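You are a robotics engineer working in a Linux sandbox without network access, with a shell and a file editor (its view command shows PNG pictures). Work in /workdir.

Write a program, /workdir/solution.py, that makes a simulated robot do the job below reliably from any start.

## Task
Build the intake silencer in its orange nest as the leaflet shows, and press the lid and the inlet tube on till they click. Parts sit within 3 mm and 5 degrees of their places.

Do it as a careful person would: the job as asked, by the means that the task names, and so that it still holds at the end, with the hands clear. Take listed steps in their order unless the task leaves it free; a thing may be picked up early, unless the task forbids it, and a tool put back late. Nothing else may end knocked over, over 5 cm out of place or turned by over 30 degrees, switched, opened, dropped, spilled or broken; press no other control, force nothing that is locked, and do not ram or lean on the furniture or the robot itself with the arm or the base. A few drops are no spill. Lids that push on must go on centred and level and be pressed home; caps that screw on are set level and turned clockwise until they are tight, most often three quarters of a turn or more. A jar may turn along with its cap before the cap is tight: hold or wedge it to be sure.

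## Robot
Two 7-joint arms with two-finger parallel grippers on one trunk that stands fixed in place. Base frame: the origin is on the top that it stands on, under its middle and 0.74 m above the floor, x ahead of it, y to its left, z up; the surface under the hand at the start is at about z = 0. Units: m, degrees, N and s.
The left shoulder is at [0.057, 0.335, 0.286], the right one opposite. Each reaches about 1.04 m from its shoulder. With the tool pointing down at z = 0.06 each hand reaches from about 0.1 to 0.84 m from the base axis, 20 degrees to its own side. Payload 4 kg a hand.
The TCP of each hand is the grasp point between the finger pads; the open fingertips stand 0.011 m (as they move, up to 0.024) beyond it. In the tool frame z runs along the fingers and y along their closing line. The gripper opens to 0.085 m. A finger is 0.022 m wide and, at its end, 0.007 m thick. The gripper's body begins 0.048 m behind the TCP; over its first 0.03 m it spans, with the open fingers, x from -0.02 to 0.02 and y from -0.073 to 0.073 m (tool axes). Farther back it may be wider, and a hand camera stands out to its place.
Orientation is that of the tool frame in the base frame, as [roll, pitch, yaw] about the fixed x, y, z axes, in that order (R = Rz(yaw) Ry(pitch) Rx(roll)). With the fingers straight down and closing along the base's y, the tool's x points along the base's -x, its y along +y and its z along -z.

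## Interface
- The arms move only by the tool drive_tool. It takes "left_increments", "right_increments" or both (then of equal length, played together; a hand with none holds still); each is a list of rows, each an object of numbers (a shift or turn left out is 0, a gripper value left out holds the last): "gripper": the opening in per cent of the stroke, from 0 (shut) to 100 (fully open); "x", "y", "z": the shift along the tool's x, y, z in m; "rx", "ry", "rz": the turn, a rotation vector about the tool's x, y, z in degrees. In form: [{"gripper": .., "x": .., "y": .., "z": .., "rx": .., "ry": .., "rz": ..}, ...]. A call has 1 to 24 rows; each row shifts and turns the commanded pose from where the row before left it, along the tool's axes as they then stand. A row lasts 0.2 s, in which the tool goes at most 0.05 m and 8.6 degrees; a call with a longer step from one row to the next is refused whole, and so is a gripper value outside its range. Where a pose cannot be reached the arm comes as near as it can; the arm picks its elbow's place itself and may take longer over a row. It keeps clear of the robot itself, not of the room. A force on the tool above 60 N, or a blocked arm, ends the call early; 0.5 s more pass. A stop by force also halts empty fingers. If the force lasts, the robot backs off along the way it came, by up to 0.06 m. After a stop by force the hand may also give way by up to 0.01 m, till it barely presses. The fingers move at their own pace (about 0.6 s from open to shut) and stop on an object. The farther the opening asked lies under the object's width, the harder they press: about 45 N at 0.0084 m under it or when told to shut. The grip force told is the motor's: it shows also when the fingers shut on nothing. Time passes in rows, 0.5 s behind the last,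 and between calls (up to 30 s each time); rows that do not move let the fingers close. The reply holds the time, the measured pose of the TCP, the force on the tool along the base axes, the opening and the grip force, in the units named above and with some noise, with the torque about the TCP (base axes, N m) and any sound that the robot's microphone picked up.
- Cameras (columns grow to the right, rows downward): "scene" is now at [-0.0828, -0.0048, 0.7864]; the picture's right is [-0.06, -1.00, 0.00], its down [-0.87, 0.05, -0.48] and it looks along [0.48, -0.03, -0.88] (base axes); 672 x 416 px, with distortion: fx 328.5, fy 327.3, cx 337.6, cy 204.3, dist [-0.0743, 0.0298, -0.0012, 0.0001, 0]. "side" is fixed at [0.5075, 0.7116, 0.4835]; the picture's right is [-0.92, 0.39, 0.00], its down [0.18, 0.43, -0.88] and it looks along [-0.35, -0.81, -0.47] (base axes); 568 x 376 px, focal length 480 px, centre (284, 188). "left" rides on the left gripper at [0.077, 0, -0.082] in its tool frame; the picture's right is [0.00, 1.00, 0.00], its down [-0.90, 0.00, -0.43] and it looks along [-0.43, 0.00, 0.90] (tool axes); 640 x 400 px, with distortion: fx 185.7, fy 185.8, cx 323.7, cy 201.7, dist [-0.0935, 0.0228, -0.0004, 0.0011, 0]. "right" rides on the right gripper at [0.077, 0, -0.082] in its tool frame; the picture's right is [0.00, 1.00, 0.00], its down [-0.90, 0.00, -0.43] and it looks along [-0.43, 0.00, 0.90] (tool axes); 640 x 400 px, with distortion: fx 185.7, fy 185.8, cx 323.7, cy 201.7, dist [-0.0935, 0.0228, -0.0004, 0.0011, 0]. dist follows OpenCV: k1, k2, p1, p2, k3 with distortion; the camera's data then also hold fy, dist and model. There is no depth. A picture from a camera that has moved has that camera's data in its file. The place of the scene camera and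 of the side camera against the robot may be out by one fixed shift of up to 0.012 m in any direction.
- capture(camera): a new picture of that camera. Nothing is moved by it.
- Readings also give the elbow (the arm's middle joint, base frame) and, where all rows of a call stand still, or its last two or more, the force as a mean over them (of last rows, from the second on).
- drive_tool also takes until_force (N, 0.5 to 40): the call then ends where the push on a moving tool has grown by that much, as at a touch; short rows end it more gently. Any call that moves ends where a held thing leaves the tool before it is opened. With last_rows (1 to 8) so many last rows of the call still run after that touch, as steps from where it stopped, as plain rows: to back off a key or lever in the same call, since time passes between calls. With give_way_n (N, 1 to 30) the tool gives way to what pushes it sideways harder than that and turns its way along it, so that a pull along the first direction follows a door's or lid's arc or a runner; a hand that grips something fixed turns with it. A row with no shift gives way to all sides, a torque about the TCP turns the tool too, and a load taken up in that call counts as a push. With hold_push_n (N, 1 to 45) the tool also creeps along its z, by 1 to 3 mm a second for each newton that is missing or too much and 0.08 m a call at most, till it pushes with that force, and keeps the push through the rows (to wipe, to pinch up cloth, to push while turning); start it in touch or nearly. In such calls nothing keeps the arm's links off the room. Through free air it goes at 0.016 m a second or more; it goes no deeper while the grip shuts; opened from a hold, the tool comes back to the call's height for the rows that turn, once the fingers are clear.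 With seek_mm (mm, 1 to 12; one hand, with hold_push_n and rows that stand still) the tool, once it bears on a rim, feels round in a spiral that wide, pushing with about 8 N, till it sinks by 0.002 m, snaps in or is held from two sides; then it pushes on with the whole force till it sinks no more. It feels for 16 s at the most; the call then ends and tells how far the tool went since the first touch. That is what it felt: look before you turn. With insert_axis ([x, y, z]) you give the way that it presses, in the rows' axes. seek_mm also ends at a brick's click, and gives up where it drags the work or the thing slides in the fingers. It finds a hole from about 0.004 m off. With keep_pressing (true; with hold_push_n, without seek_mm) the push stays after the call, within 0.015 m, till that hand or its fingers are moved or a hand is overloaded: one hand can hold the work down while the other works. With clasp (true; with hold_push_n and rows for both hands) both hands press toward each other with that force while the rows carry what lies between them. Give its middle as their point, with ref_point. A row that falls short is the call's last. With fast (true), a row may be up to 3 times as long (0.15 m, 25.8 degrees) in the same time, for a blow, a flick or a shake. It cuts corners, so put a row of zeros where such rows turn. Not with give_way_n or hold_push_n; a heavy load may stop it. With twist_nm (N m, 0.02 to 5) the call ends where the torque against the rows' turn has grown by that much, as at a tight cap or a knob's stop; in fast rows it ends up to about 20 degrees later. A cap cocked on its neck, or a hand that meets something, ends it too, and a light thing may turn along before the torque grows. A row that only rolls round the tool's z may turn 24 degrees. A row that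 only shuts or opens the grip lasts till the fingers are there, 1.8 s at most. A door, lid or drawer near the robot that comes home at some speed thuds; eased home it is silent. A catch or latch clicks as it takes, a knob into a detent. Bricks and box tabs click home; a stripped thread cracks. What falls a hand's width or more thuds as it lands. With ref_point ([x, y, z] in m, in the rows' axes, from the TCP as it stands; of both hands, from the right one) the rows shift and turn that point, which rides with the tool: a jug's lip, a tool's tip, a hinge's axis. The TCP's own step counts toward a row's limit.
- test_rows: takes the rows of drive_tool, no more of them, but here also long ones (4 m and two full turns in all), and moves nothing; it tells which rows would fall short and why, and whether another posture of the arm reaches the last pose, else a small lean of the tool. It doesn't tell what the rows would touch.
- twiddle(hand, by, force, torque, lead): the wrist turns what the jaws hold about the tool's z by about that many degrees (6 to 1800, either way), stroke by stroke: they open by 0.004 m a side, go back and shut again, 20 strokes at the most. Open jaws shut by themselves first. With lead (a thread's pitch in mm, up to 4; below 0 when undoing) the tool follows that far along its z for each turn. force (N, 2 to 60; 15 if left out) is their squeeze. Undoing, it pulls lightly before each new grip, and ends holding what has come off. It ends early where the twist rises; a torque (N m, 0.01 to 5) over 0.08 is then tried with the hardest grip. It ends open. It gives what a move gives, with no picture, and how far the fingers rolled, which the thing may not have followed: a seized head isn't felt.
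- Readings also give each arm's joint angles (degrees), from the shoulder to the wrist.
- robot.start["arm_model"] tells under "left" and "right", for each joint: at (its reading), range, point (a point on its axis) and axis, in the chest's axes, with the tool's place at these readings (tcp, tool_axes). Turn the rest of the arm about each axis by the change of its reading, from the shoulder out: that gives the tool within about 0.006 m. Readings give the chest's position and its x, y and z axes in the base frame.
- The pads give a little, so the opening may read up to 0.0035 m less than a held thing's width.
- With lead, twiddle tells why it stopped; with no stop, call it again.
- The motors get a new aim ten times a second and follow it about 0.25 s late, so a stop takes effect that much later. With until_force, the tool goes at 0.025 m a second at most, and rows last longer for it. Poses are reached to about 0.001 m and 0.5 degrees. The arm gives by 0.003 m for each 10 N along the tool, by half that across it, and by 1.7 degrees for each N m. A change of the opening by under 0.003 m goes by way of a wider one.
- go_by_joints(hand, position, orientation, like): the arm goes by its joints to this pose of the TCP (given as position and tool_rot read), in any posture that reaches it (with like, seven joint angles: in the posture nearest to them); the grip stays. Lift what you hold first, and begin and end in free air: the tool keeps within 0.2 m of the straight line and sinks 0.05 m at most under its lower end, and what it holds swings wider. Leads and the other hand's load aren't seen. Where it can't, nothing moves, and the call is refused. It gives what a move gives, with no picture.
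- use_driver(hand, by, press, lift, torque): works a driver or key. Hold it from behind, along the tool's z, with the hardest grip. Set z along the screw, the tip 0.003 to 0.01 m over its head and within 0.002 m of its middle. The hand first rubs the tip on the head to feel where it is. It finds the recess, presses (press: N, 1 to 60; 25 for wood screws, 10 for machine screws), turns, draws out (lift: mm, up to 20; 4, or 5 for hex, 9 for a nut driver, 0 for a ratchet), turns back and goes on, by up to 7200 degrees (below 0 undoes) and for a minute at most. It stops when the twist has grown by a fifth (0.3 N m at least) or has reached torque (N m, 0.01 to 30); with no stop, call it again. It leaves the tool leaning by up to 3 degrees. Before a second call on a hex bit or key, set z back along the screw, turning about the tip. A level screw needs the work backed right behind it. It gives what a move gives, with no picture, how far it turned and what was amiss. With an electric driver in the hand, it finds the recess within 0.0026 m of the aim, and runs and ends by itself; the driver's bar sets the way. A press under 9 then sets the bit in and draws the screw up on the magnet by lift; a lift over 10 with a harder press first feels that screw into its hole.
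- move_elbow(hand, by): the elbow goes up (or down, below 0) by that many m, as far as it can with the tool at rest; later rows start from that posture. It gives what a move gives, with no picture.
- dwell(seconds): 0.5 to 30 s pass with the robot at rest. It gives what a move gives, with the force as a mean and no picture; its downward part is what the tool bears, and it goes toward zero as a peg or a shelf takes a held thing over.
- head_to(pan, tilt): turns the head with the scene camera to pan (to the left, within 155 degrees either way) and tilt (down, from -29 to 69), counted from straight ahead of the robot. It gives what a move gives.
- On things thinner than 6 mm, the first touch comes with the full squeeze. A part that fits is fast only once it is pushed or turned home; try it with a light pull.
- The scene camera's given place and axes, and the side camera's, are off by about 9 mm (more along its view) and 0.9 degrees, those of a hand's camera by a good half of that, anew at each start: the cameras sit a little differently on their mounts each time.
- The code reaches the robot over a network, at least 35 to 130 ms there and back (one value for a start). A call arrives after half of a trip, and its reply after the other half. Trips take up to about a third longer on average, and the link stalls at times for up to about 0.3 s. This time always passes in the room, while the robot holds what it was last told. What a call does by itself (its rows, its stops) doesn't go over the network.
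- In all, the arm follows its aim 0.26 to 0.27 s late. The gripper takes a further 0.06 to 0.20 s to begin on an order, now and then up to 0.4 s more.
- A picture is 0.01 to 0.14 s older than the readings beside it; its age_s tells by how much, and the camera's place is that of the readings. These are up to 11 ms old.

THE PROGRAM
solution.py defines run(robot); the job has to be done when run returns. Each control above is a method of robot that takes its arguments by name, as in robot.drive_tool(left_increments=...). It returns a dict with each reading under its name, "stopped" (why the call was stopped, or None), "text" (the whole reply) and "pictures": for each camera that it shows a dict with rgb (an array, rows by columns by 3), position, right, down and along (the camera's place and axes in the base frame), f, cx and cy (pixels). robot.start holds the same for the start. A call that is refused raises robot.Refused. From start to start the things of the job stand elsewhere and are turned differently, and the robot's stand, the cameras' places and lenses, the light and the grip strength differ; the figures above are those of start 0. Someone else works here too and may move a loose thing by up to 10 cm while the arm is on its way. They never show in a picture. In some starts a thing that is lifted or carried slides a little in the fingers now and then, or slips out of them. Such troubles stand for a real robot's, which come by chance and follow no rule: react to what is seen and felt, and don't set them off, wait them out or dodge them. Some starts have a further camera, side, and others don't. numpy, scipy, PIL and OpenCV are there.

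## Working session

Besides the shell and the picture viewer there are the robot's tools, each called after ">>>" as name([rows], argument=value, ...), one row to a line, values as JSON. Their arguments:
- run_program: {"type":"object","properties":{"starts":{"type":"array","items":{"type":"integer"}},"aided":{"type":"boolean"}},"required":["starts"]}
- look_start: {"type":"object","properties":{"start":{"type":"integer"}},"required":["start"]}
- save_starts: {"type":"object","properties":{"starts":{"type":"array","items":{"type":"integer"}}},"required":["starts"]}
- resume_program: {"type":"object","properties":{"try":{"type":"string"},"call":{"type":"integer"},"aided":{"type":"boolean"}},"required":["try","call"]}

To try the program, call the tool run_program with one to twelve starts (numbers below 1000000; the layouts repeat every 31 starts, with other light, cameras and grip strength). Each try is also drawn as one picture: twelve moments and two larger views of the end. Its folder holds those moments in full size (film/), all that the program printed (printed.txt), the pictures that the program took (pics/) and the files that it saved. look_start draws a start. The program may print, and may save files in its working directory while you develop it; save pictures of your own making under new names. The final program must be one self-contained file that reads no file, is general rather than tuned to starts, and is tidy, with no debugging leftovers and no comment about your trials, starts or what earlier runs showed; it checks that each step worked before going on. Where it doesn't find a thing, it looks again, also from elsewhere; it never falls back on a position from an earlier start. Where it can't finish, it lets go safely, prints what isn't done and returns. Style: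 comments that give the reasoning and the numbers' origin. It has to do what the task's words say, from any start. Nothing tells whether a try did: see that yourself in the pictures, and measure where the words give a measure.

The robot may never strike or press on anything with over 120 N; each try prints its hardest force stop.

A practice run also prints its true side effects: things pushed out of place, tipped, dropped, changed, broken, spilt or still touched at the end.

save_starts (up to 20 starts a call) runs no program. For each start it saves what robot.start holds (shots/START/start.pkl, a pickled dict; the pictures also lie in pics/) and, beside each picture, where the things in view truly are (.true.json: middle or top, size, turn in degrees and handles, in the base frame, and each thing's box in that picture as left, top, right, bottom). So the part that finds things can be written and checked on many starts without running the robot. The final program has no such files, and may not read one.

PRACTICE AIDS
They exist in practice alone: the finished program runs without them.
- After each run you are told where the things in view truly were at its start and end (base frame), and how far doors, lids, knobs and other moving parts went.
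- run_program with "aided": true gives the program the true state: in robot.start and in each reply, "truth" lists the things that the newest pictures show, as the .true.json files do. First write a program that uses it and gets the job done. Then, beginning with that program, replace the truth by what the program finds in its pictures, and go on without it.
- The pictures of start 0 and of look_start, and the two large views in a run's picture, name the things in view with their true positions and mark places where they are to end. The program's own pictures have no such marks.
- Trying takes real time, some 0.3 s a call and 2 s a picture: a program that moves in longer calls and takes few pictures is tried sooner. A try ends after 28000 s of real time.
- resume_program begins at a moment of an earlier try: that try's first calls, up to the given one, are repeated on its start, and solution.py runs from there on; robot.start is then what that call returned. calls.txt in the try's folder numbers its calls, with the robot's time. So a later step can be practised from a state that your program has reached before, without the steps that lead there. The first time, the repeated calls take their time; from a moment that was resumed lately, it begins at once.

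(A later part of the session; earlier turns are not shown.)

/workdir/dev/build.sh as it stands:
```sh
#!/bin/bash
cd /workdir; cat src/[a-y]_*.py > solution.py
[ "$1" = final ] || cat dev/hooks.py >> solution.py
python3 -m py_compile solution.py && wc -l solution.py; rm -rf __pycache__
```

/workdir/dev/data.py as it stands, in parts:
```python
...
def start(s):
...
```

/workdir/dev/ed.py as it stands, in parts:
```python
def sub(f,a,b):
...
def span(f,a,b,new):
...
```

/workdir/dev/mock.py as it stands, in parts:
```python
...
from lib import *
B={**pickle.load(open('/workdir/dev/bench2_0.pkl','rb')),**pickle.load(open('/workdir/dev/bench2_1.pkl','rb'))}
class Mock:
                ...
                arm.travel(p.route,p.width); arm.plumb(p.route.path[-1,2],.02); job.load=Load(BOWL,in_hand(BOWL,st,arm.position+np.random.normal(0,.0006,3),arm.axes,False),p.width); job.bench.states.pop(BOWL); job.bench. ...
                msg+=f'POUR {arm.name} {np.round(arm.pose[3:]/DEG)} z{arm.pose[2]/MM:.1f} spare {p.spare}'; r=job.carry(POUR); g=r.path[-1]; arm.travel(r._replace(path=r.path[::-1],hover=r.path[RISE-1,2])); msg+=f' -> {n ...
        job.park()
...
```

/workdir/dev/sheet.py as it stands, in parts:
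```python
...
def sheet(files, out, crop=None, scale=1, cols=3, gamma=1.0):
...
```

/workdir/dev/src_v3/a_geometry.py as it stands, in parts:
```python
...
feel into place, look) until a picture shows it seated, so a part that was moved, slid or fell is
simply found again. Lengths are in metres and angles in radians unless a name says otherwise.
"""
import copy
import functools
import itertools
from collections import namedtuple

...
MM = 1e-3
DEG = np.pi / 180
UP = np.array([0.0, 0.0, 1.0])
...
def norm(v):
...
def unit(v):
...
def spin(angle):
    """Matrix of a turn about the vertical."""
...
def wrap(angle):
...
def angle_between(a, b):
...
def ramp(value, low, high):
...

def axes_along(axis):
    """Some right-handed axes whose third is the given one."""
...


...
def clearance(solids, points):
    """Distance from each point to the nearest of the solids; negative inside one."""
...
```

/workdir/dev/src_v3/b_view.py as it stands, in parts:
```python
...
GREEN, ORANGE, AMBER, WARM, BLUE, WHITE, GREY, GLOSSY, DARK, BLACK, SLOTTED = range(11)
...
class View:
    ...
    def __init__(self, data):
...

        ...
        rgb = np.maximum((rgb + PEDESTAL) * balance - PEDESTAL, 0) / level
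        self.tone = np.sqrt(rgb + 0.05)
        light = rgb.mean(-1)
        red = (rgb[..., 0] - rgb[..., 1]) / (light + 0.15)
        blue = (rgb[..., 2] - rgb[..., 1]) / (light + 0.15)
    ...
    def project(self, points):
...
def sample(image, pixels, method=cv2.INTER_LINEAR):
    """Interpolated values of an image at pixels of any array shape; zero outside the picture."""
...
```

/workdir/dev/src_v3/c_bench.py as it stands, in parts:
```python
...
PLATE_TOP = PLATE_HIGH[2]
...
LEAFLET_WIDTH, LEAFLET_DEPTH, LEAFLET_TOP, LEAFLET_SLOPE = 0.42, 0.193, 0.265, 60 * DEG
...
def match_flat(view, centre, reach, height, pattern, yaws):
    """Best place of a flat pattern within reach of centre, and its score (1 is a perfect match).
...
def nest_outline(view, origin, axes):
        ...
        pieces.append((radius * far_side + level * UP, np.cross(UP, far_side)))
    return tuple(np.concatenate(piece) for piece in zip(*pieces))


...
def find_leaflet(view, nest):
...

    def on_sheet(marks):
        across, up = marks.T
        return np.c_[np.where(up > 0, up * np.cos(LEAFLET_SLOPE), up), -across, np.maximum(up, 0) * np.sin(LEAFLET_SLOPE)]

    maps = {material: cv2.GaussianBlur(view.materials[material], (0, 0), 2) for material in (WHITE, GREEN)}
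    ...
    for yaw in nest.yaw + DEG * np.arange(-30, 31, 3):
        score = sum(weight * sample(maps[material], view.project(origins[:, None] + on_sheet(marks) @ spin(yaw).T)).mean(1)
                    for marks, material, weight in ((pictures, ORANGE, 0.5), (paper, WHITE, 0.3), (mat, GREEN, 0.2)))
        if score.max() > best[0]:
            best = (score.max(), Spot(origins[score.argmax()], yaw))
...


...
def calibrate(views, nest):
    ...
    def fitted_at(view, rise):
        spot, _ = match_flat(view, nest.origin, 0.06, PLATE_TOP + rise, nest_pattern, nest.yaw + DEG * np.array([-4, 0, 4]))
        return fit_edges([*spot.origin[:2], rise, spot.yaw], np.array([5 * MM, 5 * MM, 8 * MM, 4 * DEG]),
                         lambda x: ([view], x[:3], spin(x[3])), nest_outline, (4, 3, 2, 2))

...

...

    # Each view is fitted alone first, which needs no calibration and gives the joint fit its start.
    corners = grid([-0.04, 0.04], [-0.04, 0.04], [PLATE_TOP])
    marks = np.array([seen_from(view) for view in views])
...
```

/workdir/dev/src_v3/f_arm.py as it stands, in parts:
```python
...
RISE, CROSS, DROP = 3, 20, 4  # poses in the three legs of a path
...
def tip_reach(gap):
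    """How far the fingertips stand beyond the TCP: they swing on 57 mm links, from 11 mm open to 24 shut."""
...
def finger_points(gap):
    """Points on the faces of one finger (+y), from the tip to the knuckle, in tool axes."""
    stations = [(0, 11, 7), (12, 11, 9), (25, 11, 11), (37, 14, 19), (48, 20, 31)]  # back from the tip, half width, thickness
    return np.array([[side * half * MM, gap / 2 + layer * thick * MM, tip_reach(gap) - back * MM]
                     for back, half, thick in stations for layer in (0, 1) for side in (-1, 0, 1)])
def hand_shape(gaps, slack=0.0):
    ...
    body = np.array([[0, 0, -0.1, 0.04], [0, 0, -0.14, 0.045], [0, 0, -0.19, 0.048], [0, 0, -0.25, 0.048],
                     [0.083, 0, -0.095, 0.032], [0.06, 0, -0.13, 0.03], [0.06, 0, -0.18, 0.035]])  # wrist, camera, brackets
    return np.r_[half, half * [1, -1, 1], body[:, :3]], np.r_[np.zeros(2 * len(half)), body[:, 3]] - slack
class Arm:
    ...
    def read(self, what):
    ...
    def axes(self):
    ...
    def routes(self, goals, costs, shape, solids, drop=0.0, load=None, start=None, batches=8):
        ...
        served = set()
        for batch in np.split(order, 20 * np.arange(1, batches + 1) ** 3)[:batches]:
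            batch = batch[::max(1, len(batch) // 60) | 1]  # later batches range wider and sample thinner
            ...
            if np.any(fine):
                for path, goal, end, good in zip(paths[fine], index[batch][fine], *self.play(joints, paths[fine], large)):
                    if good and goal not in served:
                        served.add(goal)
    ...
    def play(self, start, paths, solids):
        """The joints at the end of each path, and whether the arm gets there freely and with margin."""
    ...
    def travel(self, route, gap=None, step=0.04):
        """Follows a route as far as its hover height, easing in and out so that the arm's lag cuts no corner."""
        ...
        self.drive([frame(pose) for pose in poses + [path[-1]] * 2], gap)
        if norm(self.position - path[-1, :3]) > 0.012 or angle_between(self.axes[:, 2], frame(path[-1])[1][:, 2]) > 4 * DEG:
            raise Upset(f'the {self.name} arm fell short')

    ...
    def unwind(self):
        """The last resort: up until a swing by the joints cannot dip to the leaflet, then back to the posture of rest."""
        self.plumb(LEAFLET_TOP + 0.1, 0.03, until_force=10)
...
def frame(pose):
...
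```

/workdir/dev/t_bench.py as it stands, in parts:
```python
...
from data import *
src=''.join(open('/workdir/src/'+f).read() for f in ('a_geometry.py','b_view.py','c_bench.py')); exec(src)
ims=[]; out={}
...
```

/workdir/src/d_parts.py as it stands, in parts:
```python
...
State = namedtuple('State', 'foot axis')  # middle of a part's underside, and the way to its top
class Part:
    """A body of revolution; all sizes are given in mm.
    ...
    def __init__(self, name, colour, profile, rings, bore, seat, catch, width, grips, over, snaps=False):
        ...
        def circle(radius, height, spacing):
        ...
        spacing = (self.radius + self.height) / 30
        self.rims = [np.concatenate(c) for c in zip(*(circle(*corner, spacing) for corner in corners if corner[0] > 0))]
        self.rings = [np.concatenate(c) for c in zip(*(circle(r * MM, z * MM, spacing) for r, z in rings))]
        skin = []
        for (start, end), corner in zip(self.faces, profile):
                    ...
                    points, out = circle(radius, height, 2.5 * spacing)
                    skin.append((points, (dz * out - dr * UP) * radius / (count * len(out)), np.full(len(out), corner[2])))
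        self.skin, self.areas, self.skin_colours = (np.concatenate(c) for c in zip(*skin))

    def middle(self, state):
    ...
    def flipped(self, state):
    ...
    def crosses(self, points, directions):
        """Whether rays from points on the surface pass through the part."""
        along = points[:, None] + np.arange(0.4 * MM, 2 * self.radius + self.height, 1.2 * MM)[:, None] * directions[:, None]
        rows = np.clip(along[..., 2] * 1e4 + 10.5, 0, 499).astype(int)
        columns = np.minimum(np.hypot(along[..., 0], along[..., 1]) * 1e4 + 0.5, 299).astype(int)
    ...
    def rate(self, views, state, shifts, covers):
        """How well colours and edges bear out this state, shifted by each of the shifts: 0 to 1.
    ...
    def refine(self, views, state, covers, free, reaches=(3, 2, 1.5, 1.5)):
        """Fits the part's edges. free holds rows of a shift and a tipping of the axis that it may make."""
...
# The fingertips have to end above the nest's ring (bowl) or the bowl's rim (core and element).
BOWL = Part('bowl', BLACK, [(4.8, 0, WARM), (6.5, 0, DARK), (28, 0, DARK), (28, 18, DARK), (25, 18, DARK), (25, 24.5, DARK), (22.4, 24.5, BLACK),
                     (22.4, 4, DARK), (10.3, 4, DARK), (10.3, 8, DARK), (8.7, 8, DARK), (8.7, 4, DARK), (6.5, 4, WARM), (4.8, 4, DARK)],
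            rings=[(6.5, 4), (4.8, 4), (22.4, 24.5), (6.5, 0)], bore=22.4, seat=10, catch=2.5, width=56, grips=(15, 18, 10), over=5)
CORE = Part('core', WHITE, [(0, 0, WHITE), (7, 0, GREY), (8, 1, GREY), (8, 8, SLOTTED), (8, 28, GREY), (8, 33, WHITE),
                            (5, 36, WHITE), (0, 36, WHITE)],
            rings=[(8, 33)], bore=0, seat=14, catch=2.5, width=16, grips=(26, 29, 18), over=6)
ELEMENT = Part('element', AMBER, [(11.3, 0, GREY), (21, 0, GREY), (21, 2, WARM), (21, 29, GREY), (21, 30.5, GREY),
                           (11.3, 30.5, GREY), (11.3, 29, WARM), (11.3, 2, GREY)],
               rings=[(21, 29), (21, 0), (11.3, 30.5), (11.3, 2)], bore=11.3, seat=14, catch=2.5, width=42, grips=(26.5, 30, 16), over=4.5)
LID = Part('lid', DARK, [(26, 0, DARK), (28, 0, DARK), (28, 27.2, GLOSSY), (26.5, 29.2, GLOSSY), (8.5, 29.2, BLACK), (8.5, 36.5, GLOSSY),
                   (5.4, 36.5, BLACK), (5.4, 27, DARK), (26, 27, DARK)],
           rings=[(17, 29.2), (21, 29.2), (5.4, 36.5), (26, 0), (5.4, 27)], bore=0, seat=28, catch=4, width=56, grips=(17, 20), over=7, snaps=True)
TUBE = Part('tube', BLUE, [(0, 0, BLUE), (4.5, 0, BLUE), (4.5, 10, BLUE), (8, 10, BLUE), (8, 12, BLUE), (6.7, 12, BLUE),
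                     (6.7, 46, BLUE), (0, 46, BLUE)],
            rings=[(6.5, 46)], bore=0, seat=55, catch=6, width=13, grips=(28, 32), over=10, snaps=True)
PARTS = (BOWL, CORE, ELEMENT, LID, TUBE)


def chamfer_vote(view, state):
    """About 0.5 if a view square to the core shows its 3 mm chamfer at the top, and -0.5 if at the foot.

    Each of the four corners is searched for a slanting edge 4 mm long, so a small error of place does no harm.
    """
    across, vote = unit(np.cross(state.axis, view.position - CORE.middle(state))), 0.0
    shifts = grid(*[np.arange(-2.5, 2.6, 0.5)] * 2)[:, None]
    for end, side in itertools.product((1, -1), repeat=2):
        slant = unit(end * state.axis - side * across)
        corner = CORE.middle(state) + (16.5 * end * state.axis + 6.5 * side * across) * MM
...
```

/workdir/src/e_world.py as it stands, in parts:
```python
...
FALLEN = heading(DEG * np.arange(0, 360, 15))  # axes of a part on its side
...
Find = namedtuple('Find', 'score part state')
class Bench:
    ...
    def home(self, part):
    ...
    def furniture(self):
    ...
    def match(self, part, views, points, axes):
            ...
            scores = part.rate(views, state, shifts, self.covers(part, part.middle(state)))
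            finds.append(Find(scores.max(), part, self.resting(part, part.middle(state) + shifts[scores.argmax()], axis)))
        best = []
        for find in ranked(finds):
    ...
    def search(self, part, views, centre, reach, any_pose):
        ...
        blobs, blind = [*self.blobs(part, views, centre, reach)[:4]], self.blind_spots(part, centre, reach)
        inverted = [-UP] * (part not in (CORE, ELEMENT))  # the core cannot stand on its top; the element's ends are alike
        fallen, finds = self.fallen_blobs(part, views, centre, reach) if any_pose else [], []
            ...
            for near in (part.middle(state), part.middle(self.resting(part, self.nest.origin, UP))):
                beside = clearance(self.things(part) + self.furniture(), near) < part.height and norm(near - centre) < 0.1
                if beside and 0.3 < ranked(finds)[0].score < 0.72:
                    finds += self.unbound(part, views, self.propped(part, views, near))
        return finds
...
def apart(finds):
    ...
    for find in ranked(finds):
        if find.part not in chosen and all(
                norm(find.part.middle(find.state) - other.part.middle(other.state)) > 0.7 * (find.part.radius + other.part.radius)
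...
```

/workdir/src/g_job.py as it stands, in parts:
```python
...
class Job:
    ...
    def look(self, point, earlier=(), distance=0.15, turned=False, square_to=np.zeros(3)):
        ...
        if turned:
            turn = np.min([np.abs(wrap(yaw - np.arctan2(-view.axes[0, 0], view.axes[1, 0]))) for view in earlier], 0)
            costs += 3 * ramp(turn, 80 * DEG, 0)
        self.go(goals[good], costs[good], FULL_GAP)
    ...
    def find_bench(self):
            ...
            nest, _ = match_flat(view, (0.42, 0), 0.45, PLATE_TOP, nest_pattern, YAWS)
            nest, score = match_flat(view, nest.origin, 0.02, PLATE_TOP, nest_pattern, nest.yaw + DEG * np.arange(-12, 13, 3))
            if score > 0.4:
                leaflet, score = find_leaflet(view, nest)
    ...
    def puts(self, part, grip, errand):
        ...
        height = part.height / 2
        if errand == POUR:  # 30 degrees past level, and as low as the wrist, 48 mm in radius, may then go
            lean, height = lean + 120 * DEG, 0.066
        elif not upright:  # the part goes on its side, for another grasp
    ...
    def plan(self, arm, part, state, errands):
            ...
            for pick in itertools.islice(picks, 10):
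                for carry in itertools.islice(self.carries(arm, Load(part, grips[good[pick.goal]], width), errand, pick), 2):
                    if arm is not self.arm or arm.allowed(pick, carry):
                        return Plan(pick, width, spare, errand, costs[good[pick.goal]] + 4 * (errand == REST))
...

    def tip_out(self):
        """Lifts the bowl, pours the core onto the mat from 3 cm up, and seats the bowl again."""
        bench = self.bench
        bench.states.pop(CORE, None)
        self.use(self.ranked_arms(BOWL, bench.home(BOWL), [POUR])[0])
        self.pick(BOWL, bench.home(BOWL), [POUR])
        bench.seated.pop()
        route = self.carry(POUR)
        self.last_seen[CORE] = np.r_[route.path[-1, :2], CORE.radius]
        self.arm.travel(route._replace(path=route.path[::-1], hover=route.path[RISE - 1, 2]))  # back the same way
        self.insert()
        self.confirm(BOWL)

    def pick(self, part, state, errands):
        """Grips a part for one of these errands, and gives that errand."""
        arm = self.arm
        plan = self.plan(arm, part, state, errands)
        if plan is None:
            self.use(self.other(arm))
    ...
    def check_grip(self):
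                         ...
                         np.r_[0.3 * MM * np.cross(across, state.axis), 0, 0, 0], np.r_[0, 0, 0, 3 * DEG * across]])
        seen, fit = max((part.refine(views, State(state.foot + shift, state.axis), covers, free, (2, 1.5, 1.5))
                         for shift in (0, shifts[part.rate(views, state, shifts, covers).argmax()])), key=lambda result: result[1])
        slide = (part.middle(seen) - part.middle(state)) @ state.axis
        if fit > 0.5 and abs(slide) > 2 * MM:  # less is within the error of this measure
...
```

```bash
cd /workdir; cat > /tmp/e.py <<'EOF'
import sys; sys.path.insert(0,'/workdir/dev')
from ed import *
sub('f_arm.py','''                     [0.083, 0, -0.095, 0.032], [0.06, 0, -0.13, 0.03], [0.06, 0, -0.18, 0.035]])  # wrist, camera, brackets''',
'''                     [0.083, 0, -0.095, 0.032], [0.06, 0, -0.13, 0.03], [0.06, 0, -0.18, 0.035],
                     [-0.025, 0, -0.105, 0.035]])  # wrist; camera and brackets; the bulge opposite the camera''')
sub('g_job.py','''        if errand == POUR:  # 30 degrees past level, and as low as the wrist, 48 mm in radius, may then go
            lean, height = lean + 120 * DEG, 0.066''','''        if errand == POUR:  # 20 degrees past level, and as low as the hand's body may then go
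            lean, height = lean + 110 * DEG, 0.06''')
span('g_job.py','    def tip_out(self):','    def pick(','''    def tip_out(self):
        """Lifts the bowl, pours the core onto the mat from 3 cm up, and seats the bowl again."""
        bench = self.bench
        bench.states.pop(CORE, None)
        self.use(self.ranked_arms(BOWL, bench.home(BOWL), [POUR])[0])
        self.pick(BOWL, bench.home(BOWL), [POUR])
        bench.seated.pop()
        self.last_seen[BOWL] = self.last_seen[CORE] = self.carry(REST).path[-1, :3] * [1, 1, 0.5]
        route = self.carry(POUR)
        self.arm.travel(route._replace(path=route.path[::-1], hover=route.path[RISE - 1, 2]))  # back the same way
        self.insert()
        self.confirm(BOWL)
        state = self.locate(CORE)
        if not has_fallen(state):  # it may have landed on either end, so it is laid down where they can be told apart
            self.pick(CORE, CORE.flipped(state), [REST])
            self.set_down()

''')
sub('e_world.py',"# the core cannot stand on its top; the element's ends are alike","# from above, the ends of these two look alike")
s=open('/workdir/dev/mock.py').read()
s=s.replace("r=job.carry(POUR);","job.last_seen[BOWL]=job.carry(REST).path[-1,:3]*[1,1,.5]; p0=arm.pose; r=job.carry(POUR); msg+=f' zmax {r.path[:,2].max():.3f} d {norm(r.path[-1,:2]-p0[:2]):.3f} dyaw {(r.path[-1,3]-p0[3])/DEG:.0f}';")
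open('/workdir/dev/mock.py','w').write(s)
EOF
python3 /tmp/e.py; cd dev; export OMP_NUM_THREADS=1; (POUR=1 timeout 550 python3 mock.py 1 3 5 7 9 11 13 15 17 19 21 23 25 27 29 2>&1 | grep -v -i 'gimbal\|as_euler' | cut -c1-250 > /tmp/m1.txt &  POUR=1 timeout 550 python3 mock.py 0 2 4 6 8 10 12 14 16 18 20 22 24 26 28 30 2>&1 | grep -v -i 'gimbal\|as_euler' | cut -c1-250 > /tmp/m2.txt; wait); cat /tmp/m1.txt /tmp/m2.txt | sed 's/\[\[.*\]\]//; s/z41.2 spare 0.02//; s/.*POUR//'
```

```text
 right [-75. -30.]  zmax 0.111 d 0.027 dyaw -15 -> [0.228 0.143 0.061] [-30.  80.] 34 427 9
 right [-135.  -30.]  zmax 0.111 d 0.022 dyaw -90 -> [0.363 0.125 0.061] [-105.   80.] 34 433 9
 right [-150.  -30.]  zmax 0.110 d 0.013 dyaw 150 -> [0.191 0.138 0.061] [-15.  80.] 41 509 17
 right [105. -30.]  zmax 0.172 d 0.028 dyaw 45 -> [0.462 0.14  0.061] [180.  80.] 33 439 9
 right [-135.  -30.]  zmax 0.111 d 0.012 dyaw -15 -> [0.435 0.065 0.06 ] [-105.   80.] 33 407 8
 right [-105.  -30.]  zmax 0.111 d 0.073 dyaw 60 -> [0.2   0.16  0.061] [-60.  80.] 33 434 7
 right [-135.  -30.]  zmax 0.111 d 0.023 dyaw 75 -> [0.267 0.016 0.06 ] [-60.  80.] 34 418 8
 left [120. -30.]  zmax 0.076 d 0.029 dyaw -15 -> [0.384 0.278 0.061] [105.  80.] 33 423 7
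 right [-75. -30.]  zmax 0.111 d 0.036 dyaw 105 -> [0.06  0.168 0.06 ] [-45.  80.] 33 433 6
 left [105. -30.]  zmax 0.076 d 0.027 dyaw -15 -> [0.347 0.247 0.06 ] [90. 80.] 32 423 10
 right [-120.  -30.]  zmax 0.170 d 0.023 dyaw 60 -> [ 0.209 -0.249  0.06 ] [-60.  80.] 33 425 9
 left [105. -30.]  zmax 0.076 d 0.027 dyaw -45 -> [0.335 0.246 0.062] [75. 80.] 33 411 9
 right [-120.  -30.]  zmax 0.111 d 0.022 dyaw 90 -> [0.244 0.004 0.061] [-45.  80.] 42 483 10
 left [ 45. -30.]  zmax 0.076 d 0.027 dyaw 30 -> [0.356 0.219 0.06 ] [75. 80.] 33 434 6
 left [120. -30.]  zmax 0.076 d 0.028 dyaw -15 -> [0.262 0.291 0.061] [105.  80.] 31 419 6
 right [-135.  -30.]  zmax 0.112 d 0.018 dyaw 120 -> [0.147 0.142 0.06 ] [-30.  80.] 34 424 9
 left [ 90. -30.]  zmax 0.077 d 0.028 dyaw 0 -> [0.544 0.228 0.06 ] [105.  80.] 33 423 10
 left [150. -30.]  zmax 0.076 d 0.024 dyaw -60 -> [0.247 0.232 0.06 ] [90. 80.] 33 427 10
 right [-150.  -30.]  zmax 0.111 d 0.093 dyaw 105 -> [0.183 0.201 0.061] [-45.  80.] 33 422 6
 right [-75. -30.]  zmax 0.112 d 0.145 dyaw -135 -> [ 0.174 -0.255  0.059] [-270.   80.] 35 499 8
 right [150. -30.]  zmax 0.111 d 0.084 dyaw 75 -> [0.369 0.125 0.061] [225.  80.] 34 418 7
 right [-165.  -30.]  zmax 0.111 d 0.017 dyaw 120 -> [0.277 0.01  0.061] [-45.  80.] 32 431 7
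 left [135. -30.]  zmax 0.172 d 0.023 dyaw -75 -> [0.195 0.012 0.06 ] [60. 80.] 35 465 10
 right [-150.  -30.]  zmax 0.111 d 0.051 dyaw 120 -> [0.272 0.251 0.06 ] [285.  80.] 34 426 9
 right [-135.  -30.]  zmax 0.172 d 0.078 dyaw 75 -> [0.173 0.122 0.06 ] [-60.  80.] 34 422 9
 right [-120.  -30.]  zmax 0.111 d 0.021 dyaw 90 -> [ 0.214 -0.004  0.061] [-30.  80.] 34 414 9
 right [-105.  -30.]  zmax 0.112 d 0.028 dyaw 0 -> [0.267 0.08  0.061] [-75.  80.] 34 415 7
 left [ 60. -30.]  zmax 0.076 d 0.057 dyaw 15 -> [0.322 0.133 0.06 ] [75. 80.] 41 497 10
 right [-45. -30.]  zmax 0.112 d 0.025 dyaw -45 -> [0.319 0.196 0.06 ] [-60.  80.] 34 418 9
 left [135. -30.]  zmax 0.111 d 0.038 dyaw -165 -> [ 0.249 -0.239  0.061] [-315.   80.] 36 482 9
 right [-150.  -30.]  zmax 0.112 d 0.019 dyaw 120 -> [0.185 0.187 0.061] [-60.  80.] 32 441 7
```

```bash
cd /workdir; dev/build.sh final; awk 'length>120{print FILENAME":"FNR": "length}' src/*.py | wc -l; awk 'length>120{print FILENAME":"FNR": "length}' src/*.py | tr '\n' ' '; python3 -m pyflakes solution.py 2>&1 | head; python3 - <<'EOF'
import re,collections
s=open('/workdir/solution.py').read()
names=set(re.findall(r'def (\w+)',s))|set(re.findall(r'\b([A-Z][A-Z_]{2,})\b',s))|set(re.findall(r'self\.(\w+)',s))
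print([n for n in names if len(re.findall(r'\b'+n+r'\b',s))<2])
EOF
```

```text
1765 solution.py
23
src/c_bench.py:101: 122 src/c_bench.py:108: 123 src/c_bench.py:134: 124 src/d_parts.py:47: 123 src/d_parts.py:64: 125 src/d_parts.py:149: 145 src/d_parts.py:150: 136 src/d_parts.py:151: 132 src/d_parts.py:157: 139 src/d_parts.py:158: 137 src/d_parts.py:160: 147 src/e_world.py:137: 122 src/e_world.py:176: 121 src/e_world.py:185: 122 src/e_world.py:252: 130 src/f_arm.py:19: 126 src/f_arm.py:156: 122 src/f_arm.py:239: 124 src/f_arm.py:249: 122 src/g_job.py:172: 121 src/g_job.py:204: 126 src/g_job.py:384: 125 src/g_job.py:481: 131 
python3.13: No module named pyflakes
['TM_CCORR', 'INTER_CUBIC', 'INTER_LINEAR', 'MORPH_OPEN', 'MORPH_CLOSE']
```

```bash
cd /workdir; cp -r src dev/src_v4; cat > /tmp/e.py <<'EOF'
import sys; sys.path.insert(0,'/workdir/dev')
from ed import *
# ---- a
sub('a_geometry.py','''simply found again. Lengths are in metres and angles in radians unless a name says otherwise.
"""''','''simply found again.

Lengths are in metres and angles in radians. Sizes of things are measured from pictures of them;
figures of the robot are from its data sheet. Scores run from 0 to 1, and a look-alike seldom gets
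over a half. Costs only rank choices: one unit is about as bad as leaning the hand by 20 degrees.
"""''')
# ---- b
sub('b_view.py','''        self.tone = np.sqrt(rgb + 0.05)
        light = rgb.mean(-1)
''','''        self.tone = np.sqrt(rgb + 0.05)  # the root evens out the grain between light and dark

        # In these units the mat has a light of 0.85 and a red of -0.3; each ramp spans the gap between two materials.
        light = rgb.mean(-1)
''')
# ---- c
sub('c_bench.py','''        return np.c_[np.where(up > 0, up * np.cos(LEAFLET_SLOPE), up), -across, np.maximum(up, 0) * np.sin(LEAFLET_SLOPE)]
''','''        slope = LEAFLET_SLOPE * (up > 0)  # marks below the sheet's edge lie on the mat
        return np.c_[up * np.cos(slope), -across, up * np.sin(slope)]
''')
sub('c_bench.py','''        score = sum(weight * sample(maps[material], view.project(origins[:, None] + on_sheet(marks) @ spin(yaw).T)).mean(1)
                    for marks, material, weight in ((pictures, ORANGE, 0.5), (paper, WHITE, 0.3), (mat, GREEN, 0.2)))
''','''        score = 0
        for marks, material, weight in ((pictures, ORANGE, 0.5), (paper, WHITE, 0.3), (mat, GREEN, 0.2)):
            pixels = view.project(origins[:, None] + on_sheet(marks) @ spin(yaw).T)
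            score += weight * sample(maps[material], pixels).mean(1)
''')
sub('c_bench.py','''        spot, _ = match_flat(view, nest.origin, 0.06, PLATE_TOP + rise, nest_pattern, nest.yaw + DEG * np.array([-4, 0, 4]))
''','''        yaws = nest.yaw + DEG * np.array([-4, 0, 4])
        spot, _ = match_flat(view, nest.origin, 0.06, PLATE_TOP + rise, nest_pattern, yaws)
''')
sub('c_bench.py','''    # Each view is fitted alone first, which needs no calibration and gives the joint fit its start.
''','''    # Each view is fitted alone first, which needs no calibration and gives the joint fit its start. The
    # spreads are the stated errors: of a hand camera's mount, and of the head camera that found the nest.
''')
# ---- d
sub('d_parts.py','''        self.rims = [np.concatenate(c) for c in zip(*(circle(*corner, spacing) for corner in corners if corner[0] > 0))]
        self.rings = [np.concatenate(c) for c in zip(*(circle(r * MM, z * MM, spacing) for r, z in rings))]
''','''        self.rims = joined(circle(radius, height, spacing) for radius, height in corners if radius > 0)
        self.rings = joined(circle(radius * MM, height * MM, spacing) for radius, height in rings)
''')
sub('d_parts.py','''                    skin.append((points, (dz * out - dr * UP) * radius / (count * len(out)), np.full(len(out), corner[2])))
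        self.skin, self.areas, self.skin_colours = (np.concatenate(c) for c in zip(*skin))
''','''                    areas = (dz * out - dr * UP) * radius / (count * len(out))
                    skin.append((points, areas, np.full(len(out), corner[2])))
        self.skin, self.areas, self.skin_colours = joined(skin)
''')
sub('c_bench.py','''    return tuple(np.concatenate(piece) for piece in zip(*pieces))''','''    return joined(pieces)''')
sub('a_geometry.py','''def axes_along(axis):''','''def joined(pieces):
    """Tuples of arrays, strung together into one tuple of arrays."""
    return tuple(np.concatenate(arrays) for arrays in zip(*pieces))


def axes_along(axis):''')
sub('d_parts.py','''        along = points[:, None] + np.arange(0.4 * MM, 2 * self.radius + self.height, 1.2 * MM)[:, None] * directions[:, None]
''','''        steps = np.arange(0.4 * MM, 2 * self.radius + self.height, 1.2 * MM)  # finer than the thinnest wall
        along = points[:, None] + steps[:, None] * directions[:, None]
''')
span('d_parts.py',"BOWL = Part('bowl'","PARTS = (BOWL",'''BOWL = Part('bowl', BLACK,
            [(4.8, 0, WARM), (6.5, 0, DARK), (28, 0, DARK), (28, 18, DARK), (25, 18, DARK), (25, 24.5, DARK),
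             (22.4, 24.5, BLACK), (22.4, 4, DARK), (10.3, 4, DARK), (10.3, 8, DARK), (8.7, 8, DARK), (8.7, 4, DARK),
             (6.5, 4, WARM), (4.8, 4, DARK)],
            rings=[(6.5, 4), (4.8, 4), (22.4, 24.5), (6.5, 0)],
            bore=22.4, seat=10, catch=2.5, width=56, grips=(15, 18, 10), over=5)
CORE = Part('core', WHITE,
            [(0, 0, WHITE), (7, 0, GREY), (8, 1, GREY), (8, 8, SLOTTED), (8, 28, GREY), (8, 33, WHITE),
             (5, 36, WHITE), (0, 36, WHITE)],
            rings=[(8, 33)],
            bore=0, seat=14, catch=2.5, width=16, grips=(26, 29, 18), over=6)
ELEMENT = Part('element', AMBER,
               [(11.3, 0, GREY), (21, 0, GREY), (21, 2, WARM), (21, 29, GREY), (21, 30.5, GREY), (11.3, 30.5, GREY),
                (11.3, 29, WARM), (11.3, 2, GREY)],
               rings=[(21, 29), (21, 0), (11.3, 30.5), (11.3, 2)],
               bore=11.3, seat=14, catch=2.5, width=42, grips=(26.5, 30, 16), over=4.5)
LID = Part('lid', DARK,
           [(26, 0, DARK), (28, 0, DARK), (28, 27.2, GLOSSY), (26.5, 29.2, GLOSSY), (8.5, 29.2, BLACK),
            (8.5, 36.5, GLOSSY), (5.4, 36.5, BLACK), (5.4, 27, DARK), (26, 27, DARK)],
           rings=[(17, 29.2), (21, 29.2), (5.4, 36.5), (26, 0), (5.4, 27)],
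           bore=0, seat=28, catch=4, width=56, grips=(17, 20), over=7, snaps=True)
TUBE = Part('tube', BLUE,
            [(0, 0, BLUE), (4.5, 0, BLUE), (4.5, 10, BLUE), (8, 10, BLUE), (8, 12, BLUE), (6.7, 12, BLUE),
             (6.7, 46, BLUE), (0, 46, BLUE)],
            rings=[(6.5, 46)],
            bore=0, seat=55, catch=6, width=13, grips=(28, 32), over=10, snaps=True)
''')
# ---- e
sub('e_world.py','''            finds.append(Find(scores.max(), part, self.resting(part, part.middle(state) + shifts[scores.argmax()], axis)))
''','''            middle = part.middle(state) + shifts[scores.argmax()]
            finds.append(Find(scores.max(), part, self.resting(part, middle, axis)))
''')
sub('e_world.py','''        inverted = [-UP] * (part not in (CORE, ELEMENT))  # from above, the ends of these two look alike
''','''        inverted = [-UP] * (part not in (CORE, ELEMENT))  # from above, either end of these two looks the same
''')
sub('e_world.py','''                beside = clearance(self.things(part) + self.furniture(), near) < part.height and norm(near - centre) < 0.1
                if beside and 0.3 < ranked(finds)[0].score < 0.72:
''','''                beside = clearance(self.things(part) + self.furniture(), near) < part.height
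                if beside and norm(near - centre) < 0.1 and 0.3 < ranked(finds)[0].score < 0.72:
''')
span('e_world.py','''        if find.part not in chosen and all(''',None,'''        middle, radius = find.part.middle(find.state), find.part.radius
        if find.part not in chosen and all(norm(middle - other.middle(state)) > 0.7 * (radius + other.radius)
                                           for _, other, state in chosen.values()):
            chosen[find.part] = find
    return chosen

''')
# ---- f
sub('f_arm.py','''    stations = [(0, 11, 7), (12, 11, 9), (25, 11, 11), (37, 14, 19), (48, 20, 31)]  # back from the tip, half width, thickness
''','''    stations = [(0, 11, 7), (12, 11, 9), (25, 11, 11), (37, 14, 19), (48, 20, 31)]
''')
sub('f_arm.py','''        for batch in np.split(order, 20 * np.arange(1, batches + 1) ** 3)[:batches]:''','''        for batch in np.split(order, 20 * np.arange(1, batches + 1) ** 3)[:batches]:''')
sub('f_arm.py','''                for path, goal, end, good in zip(paths[fine], index[batch][fine], *self.play(joints, paths[fine], large)):
''','''                outcomes = self.play(joints, paths[fine], large)
                for path, goal, end, good in zip(paths[fine], index[batch][fine], *outcomes):
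''')
sub('f_arm.py','''        if norm(self.position - path[-1, :3]) > 0.012 or angle_between(self.axes[:, 2], frame(path[-1])[1][:, 2]) > 4 * DEG:
''','''        position, axes = frame(path[-1])
        if norm(self.position - position) > 0.012 or angle_between(self.axes[:, 2], axes[:, 2]) > 4 * DEG:
''')
sub('f_arm.py','''        """The last resort: up until a swing by the joints cannot dip to the leaflet, then back to the posture of rest."""''',
'''        """The last resort: up until a swing by the joints cannot dip to the leaflet, then to the posture of rest."""''')
# ---- g
sub('g_job.py','''            turn = np.min([np.abs(wrap(yaw - np.arctan2(-view.axes[0, 0], view.axes[1, 0]))) for view in earlier], 0)
            costs += 3 * ramp(turn, 80 * DEG, 0)''','''            turn = np.min([np.abs(wrap(yaw - np.arctan2(-view.axes[0, 0], view.axes[1, 0]))) for view in earlier], 0)
            costs += 3 * ramp(turn, 80 * DEG, 0)''')
sub('g_job.py','''            nest, score = match_flat(view, nest.origin, 0.02, PLATE_TOP, nest_pattern, nest.yaw + DEG * np.arange(-12, 13, 3))
''','''            yaws = nest.yaw + DEG * np.arange(-12, 13, 3)
            nest, score = match_flat(view, nest.origin, 0.02, PLATE_TOP, nest_pattern, yaws)
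''')
sub('g_job.py','''                for carry in itertools.islice(self.carries(arm, Load(part, grips[good[pick.goal]], width), errand, pick), 2):
''','''                load = Load(part, grips[good[pick.goal]], width)
                for carry in itertools.islice(self.carries(arm, load, errand, pick), 2):
''')
sub('g_job.py','''        seen, fit = max((part.refine(views, State(state.foot + shift, state.axis), covers, free, (2, 1.5, 1.5))
                         for shift in (0, shifts[part.rate(views, state, shifts, covers).argmax()])), key=lambda result: result[1])
''','''        starts = state, State(state.foot + shifts[part.rate(views, state, shifts, covers).argmax()], state.axis)
        seen, fit = max((part.refine(views, start, covers, free, (2, 1.5, 1.5)) for start in starts),
                        key=lambda result: result[1])
''')
EOF
python3 /tmp/e.py; dev/build.sh final;  awk 'length>120{print FILENAME":"FNR": "$0}' src/*.py; sed -n 15,24p src/f_arm.py
```

```text
1799 solution.py
src/e_world.py:177:         for points, axes in [(blobs + blind, [UP])] + [(fallen, inverted), (fallen, FALLEN), (blind, FALLEN)] * any_pose:
src/g_job.py:172:         costs = 20 * extra + np.abs(lean) + 2 * np.abs(slant - 25 * DEG) + np.abs(aside) + 1.5 * np.abs(ahead - 22 * DEG)


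def finger_points(gap):
    """Points on the faces of one finger (+y), from the tip to the knuckle, in tool axes."""
    stations = [(0, 11, 7), (12, 11, 9), (25, 11, 11), (37, 14, 19), (48, 20, 31)]
    return np.array([[side * half * MM, gap / 2 + layer * thick * MM, tip_reach(gap) - back * MM]
                     for back, half, thick in stations for layer in (0, 1) for side in (-1, 0, 1)])


def hand_shape(gaps, slack=0.0):
```

```bash
cd /workdir; cat > /tmp/e.py <<'EOF'
import sys; sys.path.insert(0,'/workdir/dev')
from ed import *
sub('f_arm.py','''    stations = [(0, 11, 7), (12, 11, 9), (25, 11, 11), (37, 14, 19), (48, 20, 31)]
''','''    stations = [(0, 11, 7), (12, 11, 9), (25, 11, 11), (37, 14, 19), (48, 20, 31)]  # mm, named as below
''')
sub('f_arm.py','''    return np.array([[side * half * MM, gap / 2 + layer * thick * MM, tip_reach(gap) - back * MM]
                     for back, half, thick in stations for layer''','''    return np.array([[side * half_width * MM, gap / 2 + layer * thickness * MM, tip_reach(gap) - back * MM]
                     for back, half_width, thickness in stations for layer''')
sub('f_arm.py','  # mm, named as below','')
sub('e_world.py','''        for points, axes in [(blobs + blind, [UP])] + [(fallen, inverted), (fallen, FALLEN), (blind, FALLEN)] * any_pose:
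''','''        trials = [(blobs + blind, [UP])] + [(fallen, inverted), (fallen, FALLEN), (blind, FALLEN)] * any_pose
        for points, axes in trials:
'''.replace('trials','guesses'))
sub('g_job.py','''        costs = 20 * extra + np.abs(lean) + 2 * np.abs(slant - 25 * DEG) + np.abs(aside) + 1.5 * np.abs(ahead - 22 * DEG)
        costs += 10 * np.abs(unit(cameras - point) @ square_to)
''','''        costs = 20 * extra + np.abs(lean) + np.abs(aside) + 1.5 * np.abs(ahead - 22 * DEG)
        costs += 2 * np.abs(slant - 25 * DEG) + 10 * np.abs(unit(cameras - point) @ square_to)
''')
EOF
python3 /tmp/e.py; dev/build.sh;  awk 'length>120{print FILENAME":"FNR": "$0}' src/*.py; cd dev; export OMP_NUM_THREADS=1; (timeout 550 python3 mock.py 1 3 5 7 9 11 13 15 17 19 21 23 25 27 29 2>&1 | cut -c1-250 > /tmp/m1.txt &  timeout 550 python3 mock.py 0 2 4 6 8 10 12 14 16 18 20 22 24 26 28 30 2>&1 | cut -c1-250 > /tmp/m2.txt; wait); cat /tmp/m1.txt /tmp/m2.txt | sed 's/\[\[.*\]\]//; s/\[.*\]//' | sort -n
```

```text
1899 solution.py
0   bowl:r0 core:r0 element:r0 lid:l0 tube:l0  74 728 16
1 bowl:r0 core:r0 element:r0 lid:l0 tube:l0  73 747 15
2 bowl:l20 core:l0 element:l0 lid:l10 tube:l0  73 726 16
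3 bowl:r0 core:r0 element:r10 lid:r0 tube:r0  72 728 21
4 bowl:l0 core:l0 element:l0 lid:l0 tube:l0  73 746 17
5 bowl:r10R bowl:r10 core:r0 element:l0 lid:l0 tube:l0  80 812 31
6 bowl:r0 core:r-10 element:r20 lid:r0 tube:r10  71 722 18
7 bowl:r0 core:r10 element:r20 lid:r10 tube:r0  71 667 17
8   bowl:r-20 core:r10 element:r0 lid:r0 tube:r0  72 770 16
9 bowl:r0 core:r0 element:r0 lid:l0 tube:l0  72 735 16
10 bowl:r0 core:l0 element:l0 lid:l10 tube:l0  73 739 19
11 bowl:r0 core:r0 element:r0 lid:l0 tube:l0  72 739 15
12 bowl:r0 core:r0 element:r0 lid:r0 tube:r0  70 709 13
13 bowl:r0 core:r0 element:r0 lid:r0 tube:r0  72 698 13
14 bowl:l0 core:l10 element:l0 lid:l0 tube:l0  73 731 16
15 bowl:l0 core:l0 element:l-10 lid:l0 tube:r0  74 745 18
16   bowl:r0 core:r0 element:r0 lid:r0 tube:r0  72 696 16
17 bowl:r0 core:r0 element:l0 lid:l0 tube:l-10  72 773 19
18 bowl:r0 core:r0 element:r0 lid:r0 tube:r0  72 694 18
19 bowl:l0 core:l0 element:r0 lid:r0 tube:r0  74 769 17
20 bowl:r0 core:r0 element:r0 lid:r0 tube:l0  73 734 17
21 bowl:r0 core:r0 element:r0 lid:r0 tube:r10  72 734 25
22 bowl:r0 core:r0 element:l0 lid:l0 tube:l20  73 741 20
23 bowl:l0 core:l45n element:l0 lid:r0 tube:r0  75 758 16
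24   core:r0R bowl:l0 core:l0 element:l0 lid:l0 tube:l-10  81 833 19
25 core:r0R bowl:r0 core:r0 element:l0 lid:l0 tube:l0  81 788 18
26 bowl:r10 core:r0 element:r0 lid:r0 tube:r0  72 718 17
27 bowl:l0 core:l0 element:r0 lid:r0 tube:r0  74 775 18
28 bowl:l0 core:l0 element:l0 lid:r0 tube:l-10  77 832 17
29 bowl:l-10 core:l0 element:l0 lid:l-10 tube:l0  72 757 16
30 bowl:r0 core:r0 element:l0 lid:l0 tube:l0  71 723 17
```

>>> run_program(starts=[124,125,126,127,128,129,130,131,132,133,134,135])

```text
start 124: the program ran to its end; ended at 291 s after 177 calls; force stops 0; side effects: none; picture: runs/020_start124/film.png
truly, at the start (base frame, m): silencer bowl middle [0.364, -0.022, 0.013], turned -117.0 degrees; slotted core middle [0.294, 0.129, 0.018], turned -9.0 degrees; pleated element middle [0.306, 0.197, 0.016], turned 39.0 degrees; silencer lid middle [0.238, -0.16, 0.019], turned 31.0 degrees; inlet tube middle [0.137, -0.178, 0.023], turned 178.0 degrees; leaflet middle [0.547, 0.138, 0.133], turned -86.0 degrees; white peg board middle [0.32, -0.14, 0.009], turned -90.0 degrees
truly, at the end (base frame, m): silencer bowl middle [0.27, 0.051, 0.023], turned -114.0 degrees; slotted core middle [0.271, 0.05, 0.032], turned -6.0 degrees; pleated element middle [0.27, 0.051, 0.03], turned 41.0 degrees; silencer lid middle [0.27, 0.051, 0.047], turned 31.0 degrees; inlet tube middle [0.27, 0.051, 0.078], turned -161.0 degrees; leaflet middle [0.547, 0.138, 0.133], turned -86.0 degrees; white peg board middle [0.32, -0.14, 0.009], turned -90.0 degrees
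18) ('seek_mm', 3) [269.2, 49.3, 98.6] excess 0.3 F [0.3, 0.3, 1.5] gap 13.2  it sank and bears again, or is held from two sides heard: snap
#175 confirm flat tube at [269.0, 50.0, 78.0] tilt 0 off home [-0.3, 0.2, 0.0] s0.89
#175 confirm free tube at [269.0, 50.0, 77.0] tilt 0 off home [-0.3, 0.3, -0.9] s0.90
the tube is seated
the silencer is built
END calls 177 pictures 42 cpu 53 sim [291.1]
                                                                                                                                                                                                                                                                                                                                                                                                                                                                                                                                                                                                                                                                                                                                                                                                                                                                                                                                                                                                                                                                                                                                                                                                                                                                                                                                                                                                                                                                                                                                                                                                                                                                                                                                                                                                                                                                                                                                                                                                                                                                                  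                                                                                                  .

start 125: the program ran to its end; ended at 290 s after 161 calls; force stops 0; side effects: none; picture: runs/020_start125/film.png
truly, at the start (base frame, m): silencer bowl middle [0.425, -0.054, 0.013], turned 88.0 degrees; slotted core middle [0.359, -0.024, 0.028], turned 21.0 degrees; pleated element middle [0.365, 0.174, 0.016], turned 66.0 degrees; silencer lid middle [0.233, -0.211, 0.019], turned 176.0 degrees; inlet tube middle [0.325, -0.074, 0.023], turned 152.0 degrees; leaflet middle [0.613, -0.037, 0.133], turned -98.0 degrees; white peg board middle [0.37, -0.19, 0.009], turned -90.0 degrees
truly, at the end (base frame, m): silencer bowl middle [0.32, 0.0, 0.023], turned 103.0 degrees; slotted core middle [0.32, 0.0, 0.032], turned 36.0 degrees; pleated element middle [0.32, 0.0, 0.03], turned 66.0 degrees; silencer lid middle [0.32, 0.0, 0.047], turned 176.0 degrees; inlet tube middle [0.32, 0.0, 0.078], turned 136.0 degrees; white peg board middle [0.37, -0.19, 0.009], turned -90.0 degrees
ip tube gap 13.1 slide 0.0
   #151 t276.7 ('until_force', 4) [320.1, -0.1, 99.1] excess 0.8 F [-0.7, -0.2, -1.3] gap 13.1 touch heard: snap
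#159 confirm flat tube at [320.0, -0.0, 78.0] tilt 0 off home [0.1, -0.2, 0.0] s0.85
#159 confirm free tube at [320.0, -0.0, 78.0] tilt 0 off home [-0.0, -0.1, -0.3] s0.84
the tube is seated
the silencer is built
END calls 161 pictures 39 cpu 50 sim [290.4]
                                                                                                                                                                                                                                                                                                                                                                                                                                                                                                                                                                                                                                                                                                                                                                                                                                                                                                                                                                                                                                                                                                                                                                                                                                                                                                                                                                                                                                                                                                                                                                                                                                                                                                                                                                                                                                                                                                                                                                                                                                                                                                                                                                                    .

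start 126: the program ran to its end; ended at 498 s after 264 calls; force stops 0; side effects: none; picture: runs/020_start126/film.png
truly, at the start (base frame, m): silencer bowl middle [0.832, 0.107, 0.013], turned -77.0 degrees; slotted core middle [0.661, 0.003, 0.018], turned -25.0 degrees; pleated element middle [0.577, -0.072, 0.016], turned -74.0 degrees; silencer lid middle [0.718, -0.008, 0.019], turned 90.0 degrees; inlet tube middle [0.334, 0.092, 0.023], turned -149.0 degrees; leaflet middle [0.597, -0.274, 0.133], turned -177.0 degrees; white peg board middle [0.36, -0.02, 0.009], turned -180.0 degrees
truly, at the end (base frame, m): silencer bowl middle [0.55, 0.03, 0.023], turned -69.0 degrees; slotted core middle [0.55, 0.031, 0.032], turned -117.0 degrees; pleated element middle [0.551, 0.031, 0.03], turned -85.0 degrees; silencer lid middle [0.55, 0.03, 0.047], turned 107.0 degrees; inlet tube middle [0.55, 0.03, 0.078], turned -134.0 degrees; leaflet middle [0.597, -0.274, 0.133], turned -177.0 degrees; white peg board middle [0.36, -0.02, 0.009], turned -180.0 degrees
rip tube gap 13.0 slide 0.0
   #254 t483.6 ('until_force', 4) [550.9, 30.0, 98.8] excess 0.5 F [0.1, -0.1, -0.5] gap 13.0 touch heard: snap
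#262 confirm flat tube at [550.0, 30.0, 78.0] tilt 0 off home [-0.2, 0.3, 0.0] s0.80
#262 confirm free tube at [551.0, 31.0, 77.0] tilt 1 off home [-0.1, 0.3, -0.8] s0.82
the tube is seated
the silencer is built
END calls 264 pictures 57 cpu 142 sim [497.5]
                                                                                                                                                                                                                                                                                                                                                                                                                                                                                                                                                                                                                                                                                                                                                                                                                                                                                                                                                                                                                                                                                                                                                                                                                                                                                                                                                                                                                                                                                                                                                                                                                                                                                                                                                                                                                                                                                                                                                                                                                                                                                                                                                                                    .

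start 127: the program ran to its end; ended at 325 s after 182 calls; force stops 0; side effects: none; picture: runs/020_start127/film.png
truly, at the start (base frame, m): silencer bowl middle [0.351, 0.165, 0.013], turned -41.0 degrees; slotted core middle [0.184, 0.043, 0.018], turned 81.0 degrees; pleated element middle [0.094, 0.053, 0.016], turned 62.0 degrees; silencer lid middle [0.247, 0.144, 0.019], turned -93.0 degrees; inlet tube middle [0.22, -0.105, 0.023], turned 142.0 degrees; leaflet middle [0.525, -0.105, 0.133], turned -92.0 degrees; white peg board middle [0.32, -0.19, 0.009], turned -90.0 degrees; blue elements bin middle [0.58, 0.62, 0.045], turned -88.0 degrees
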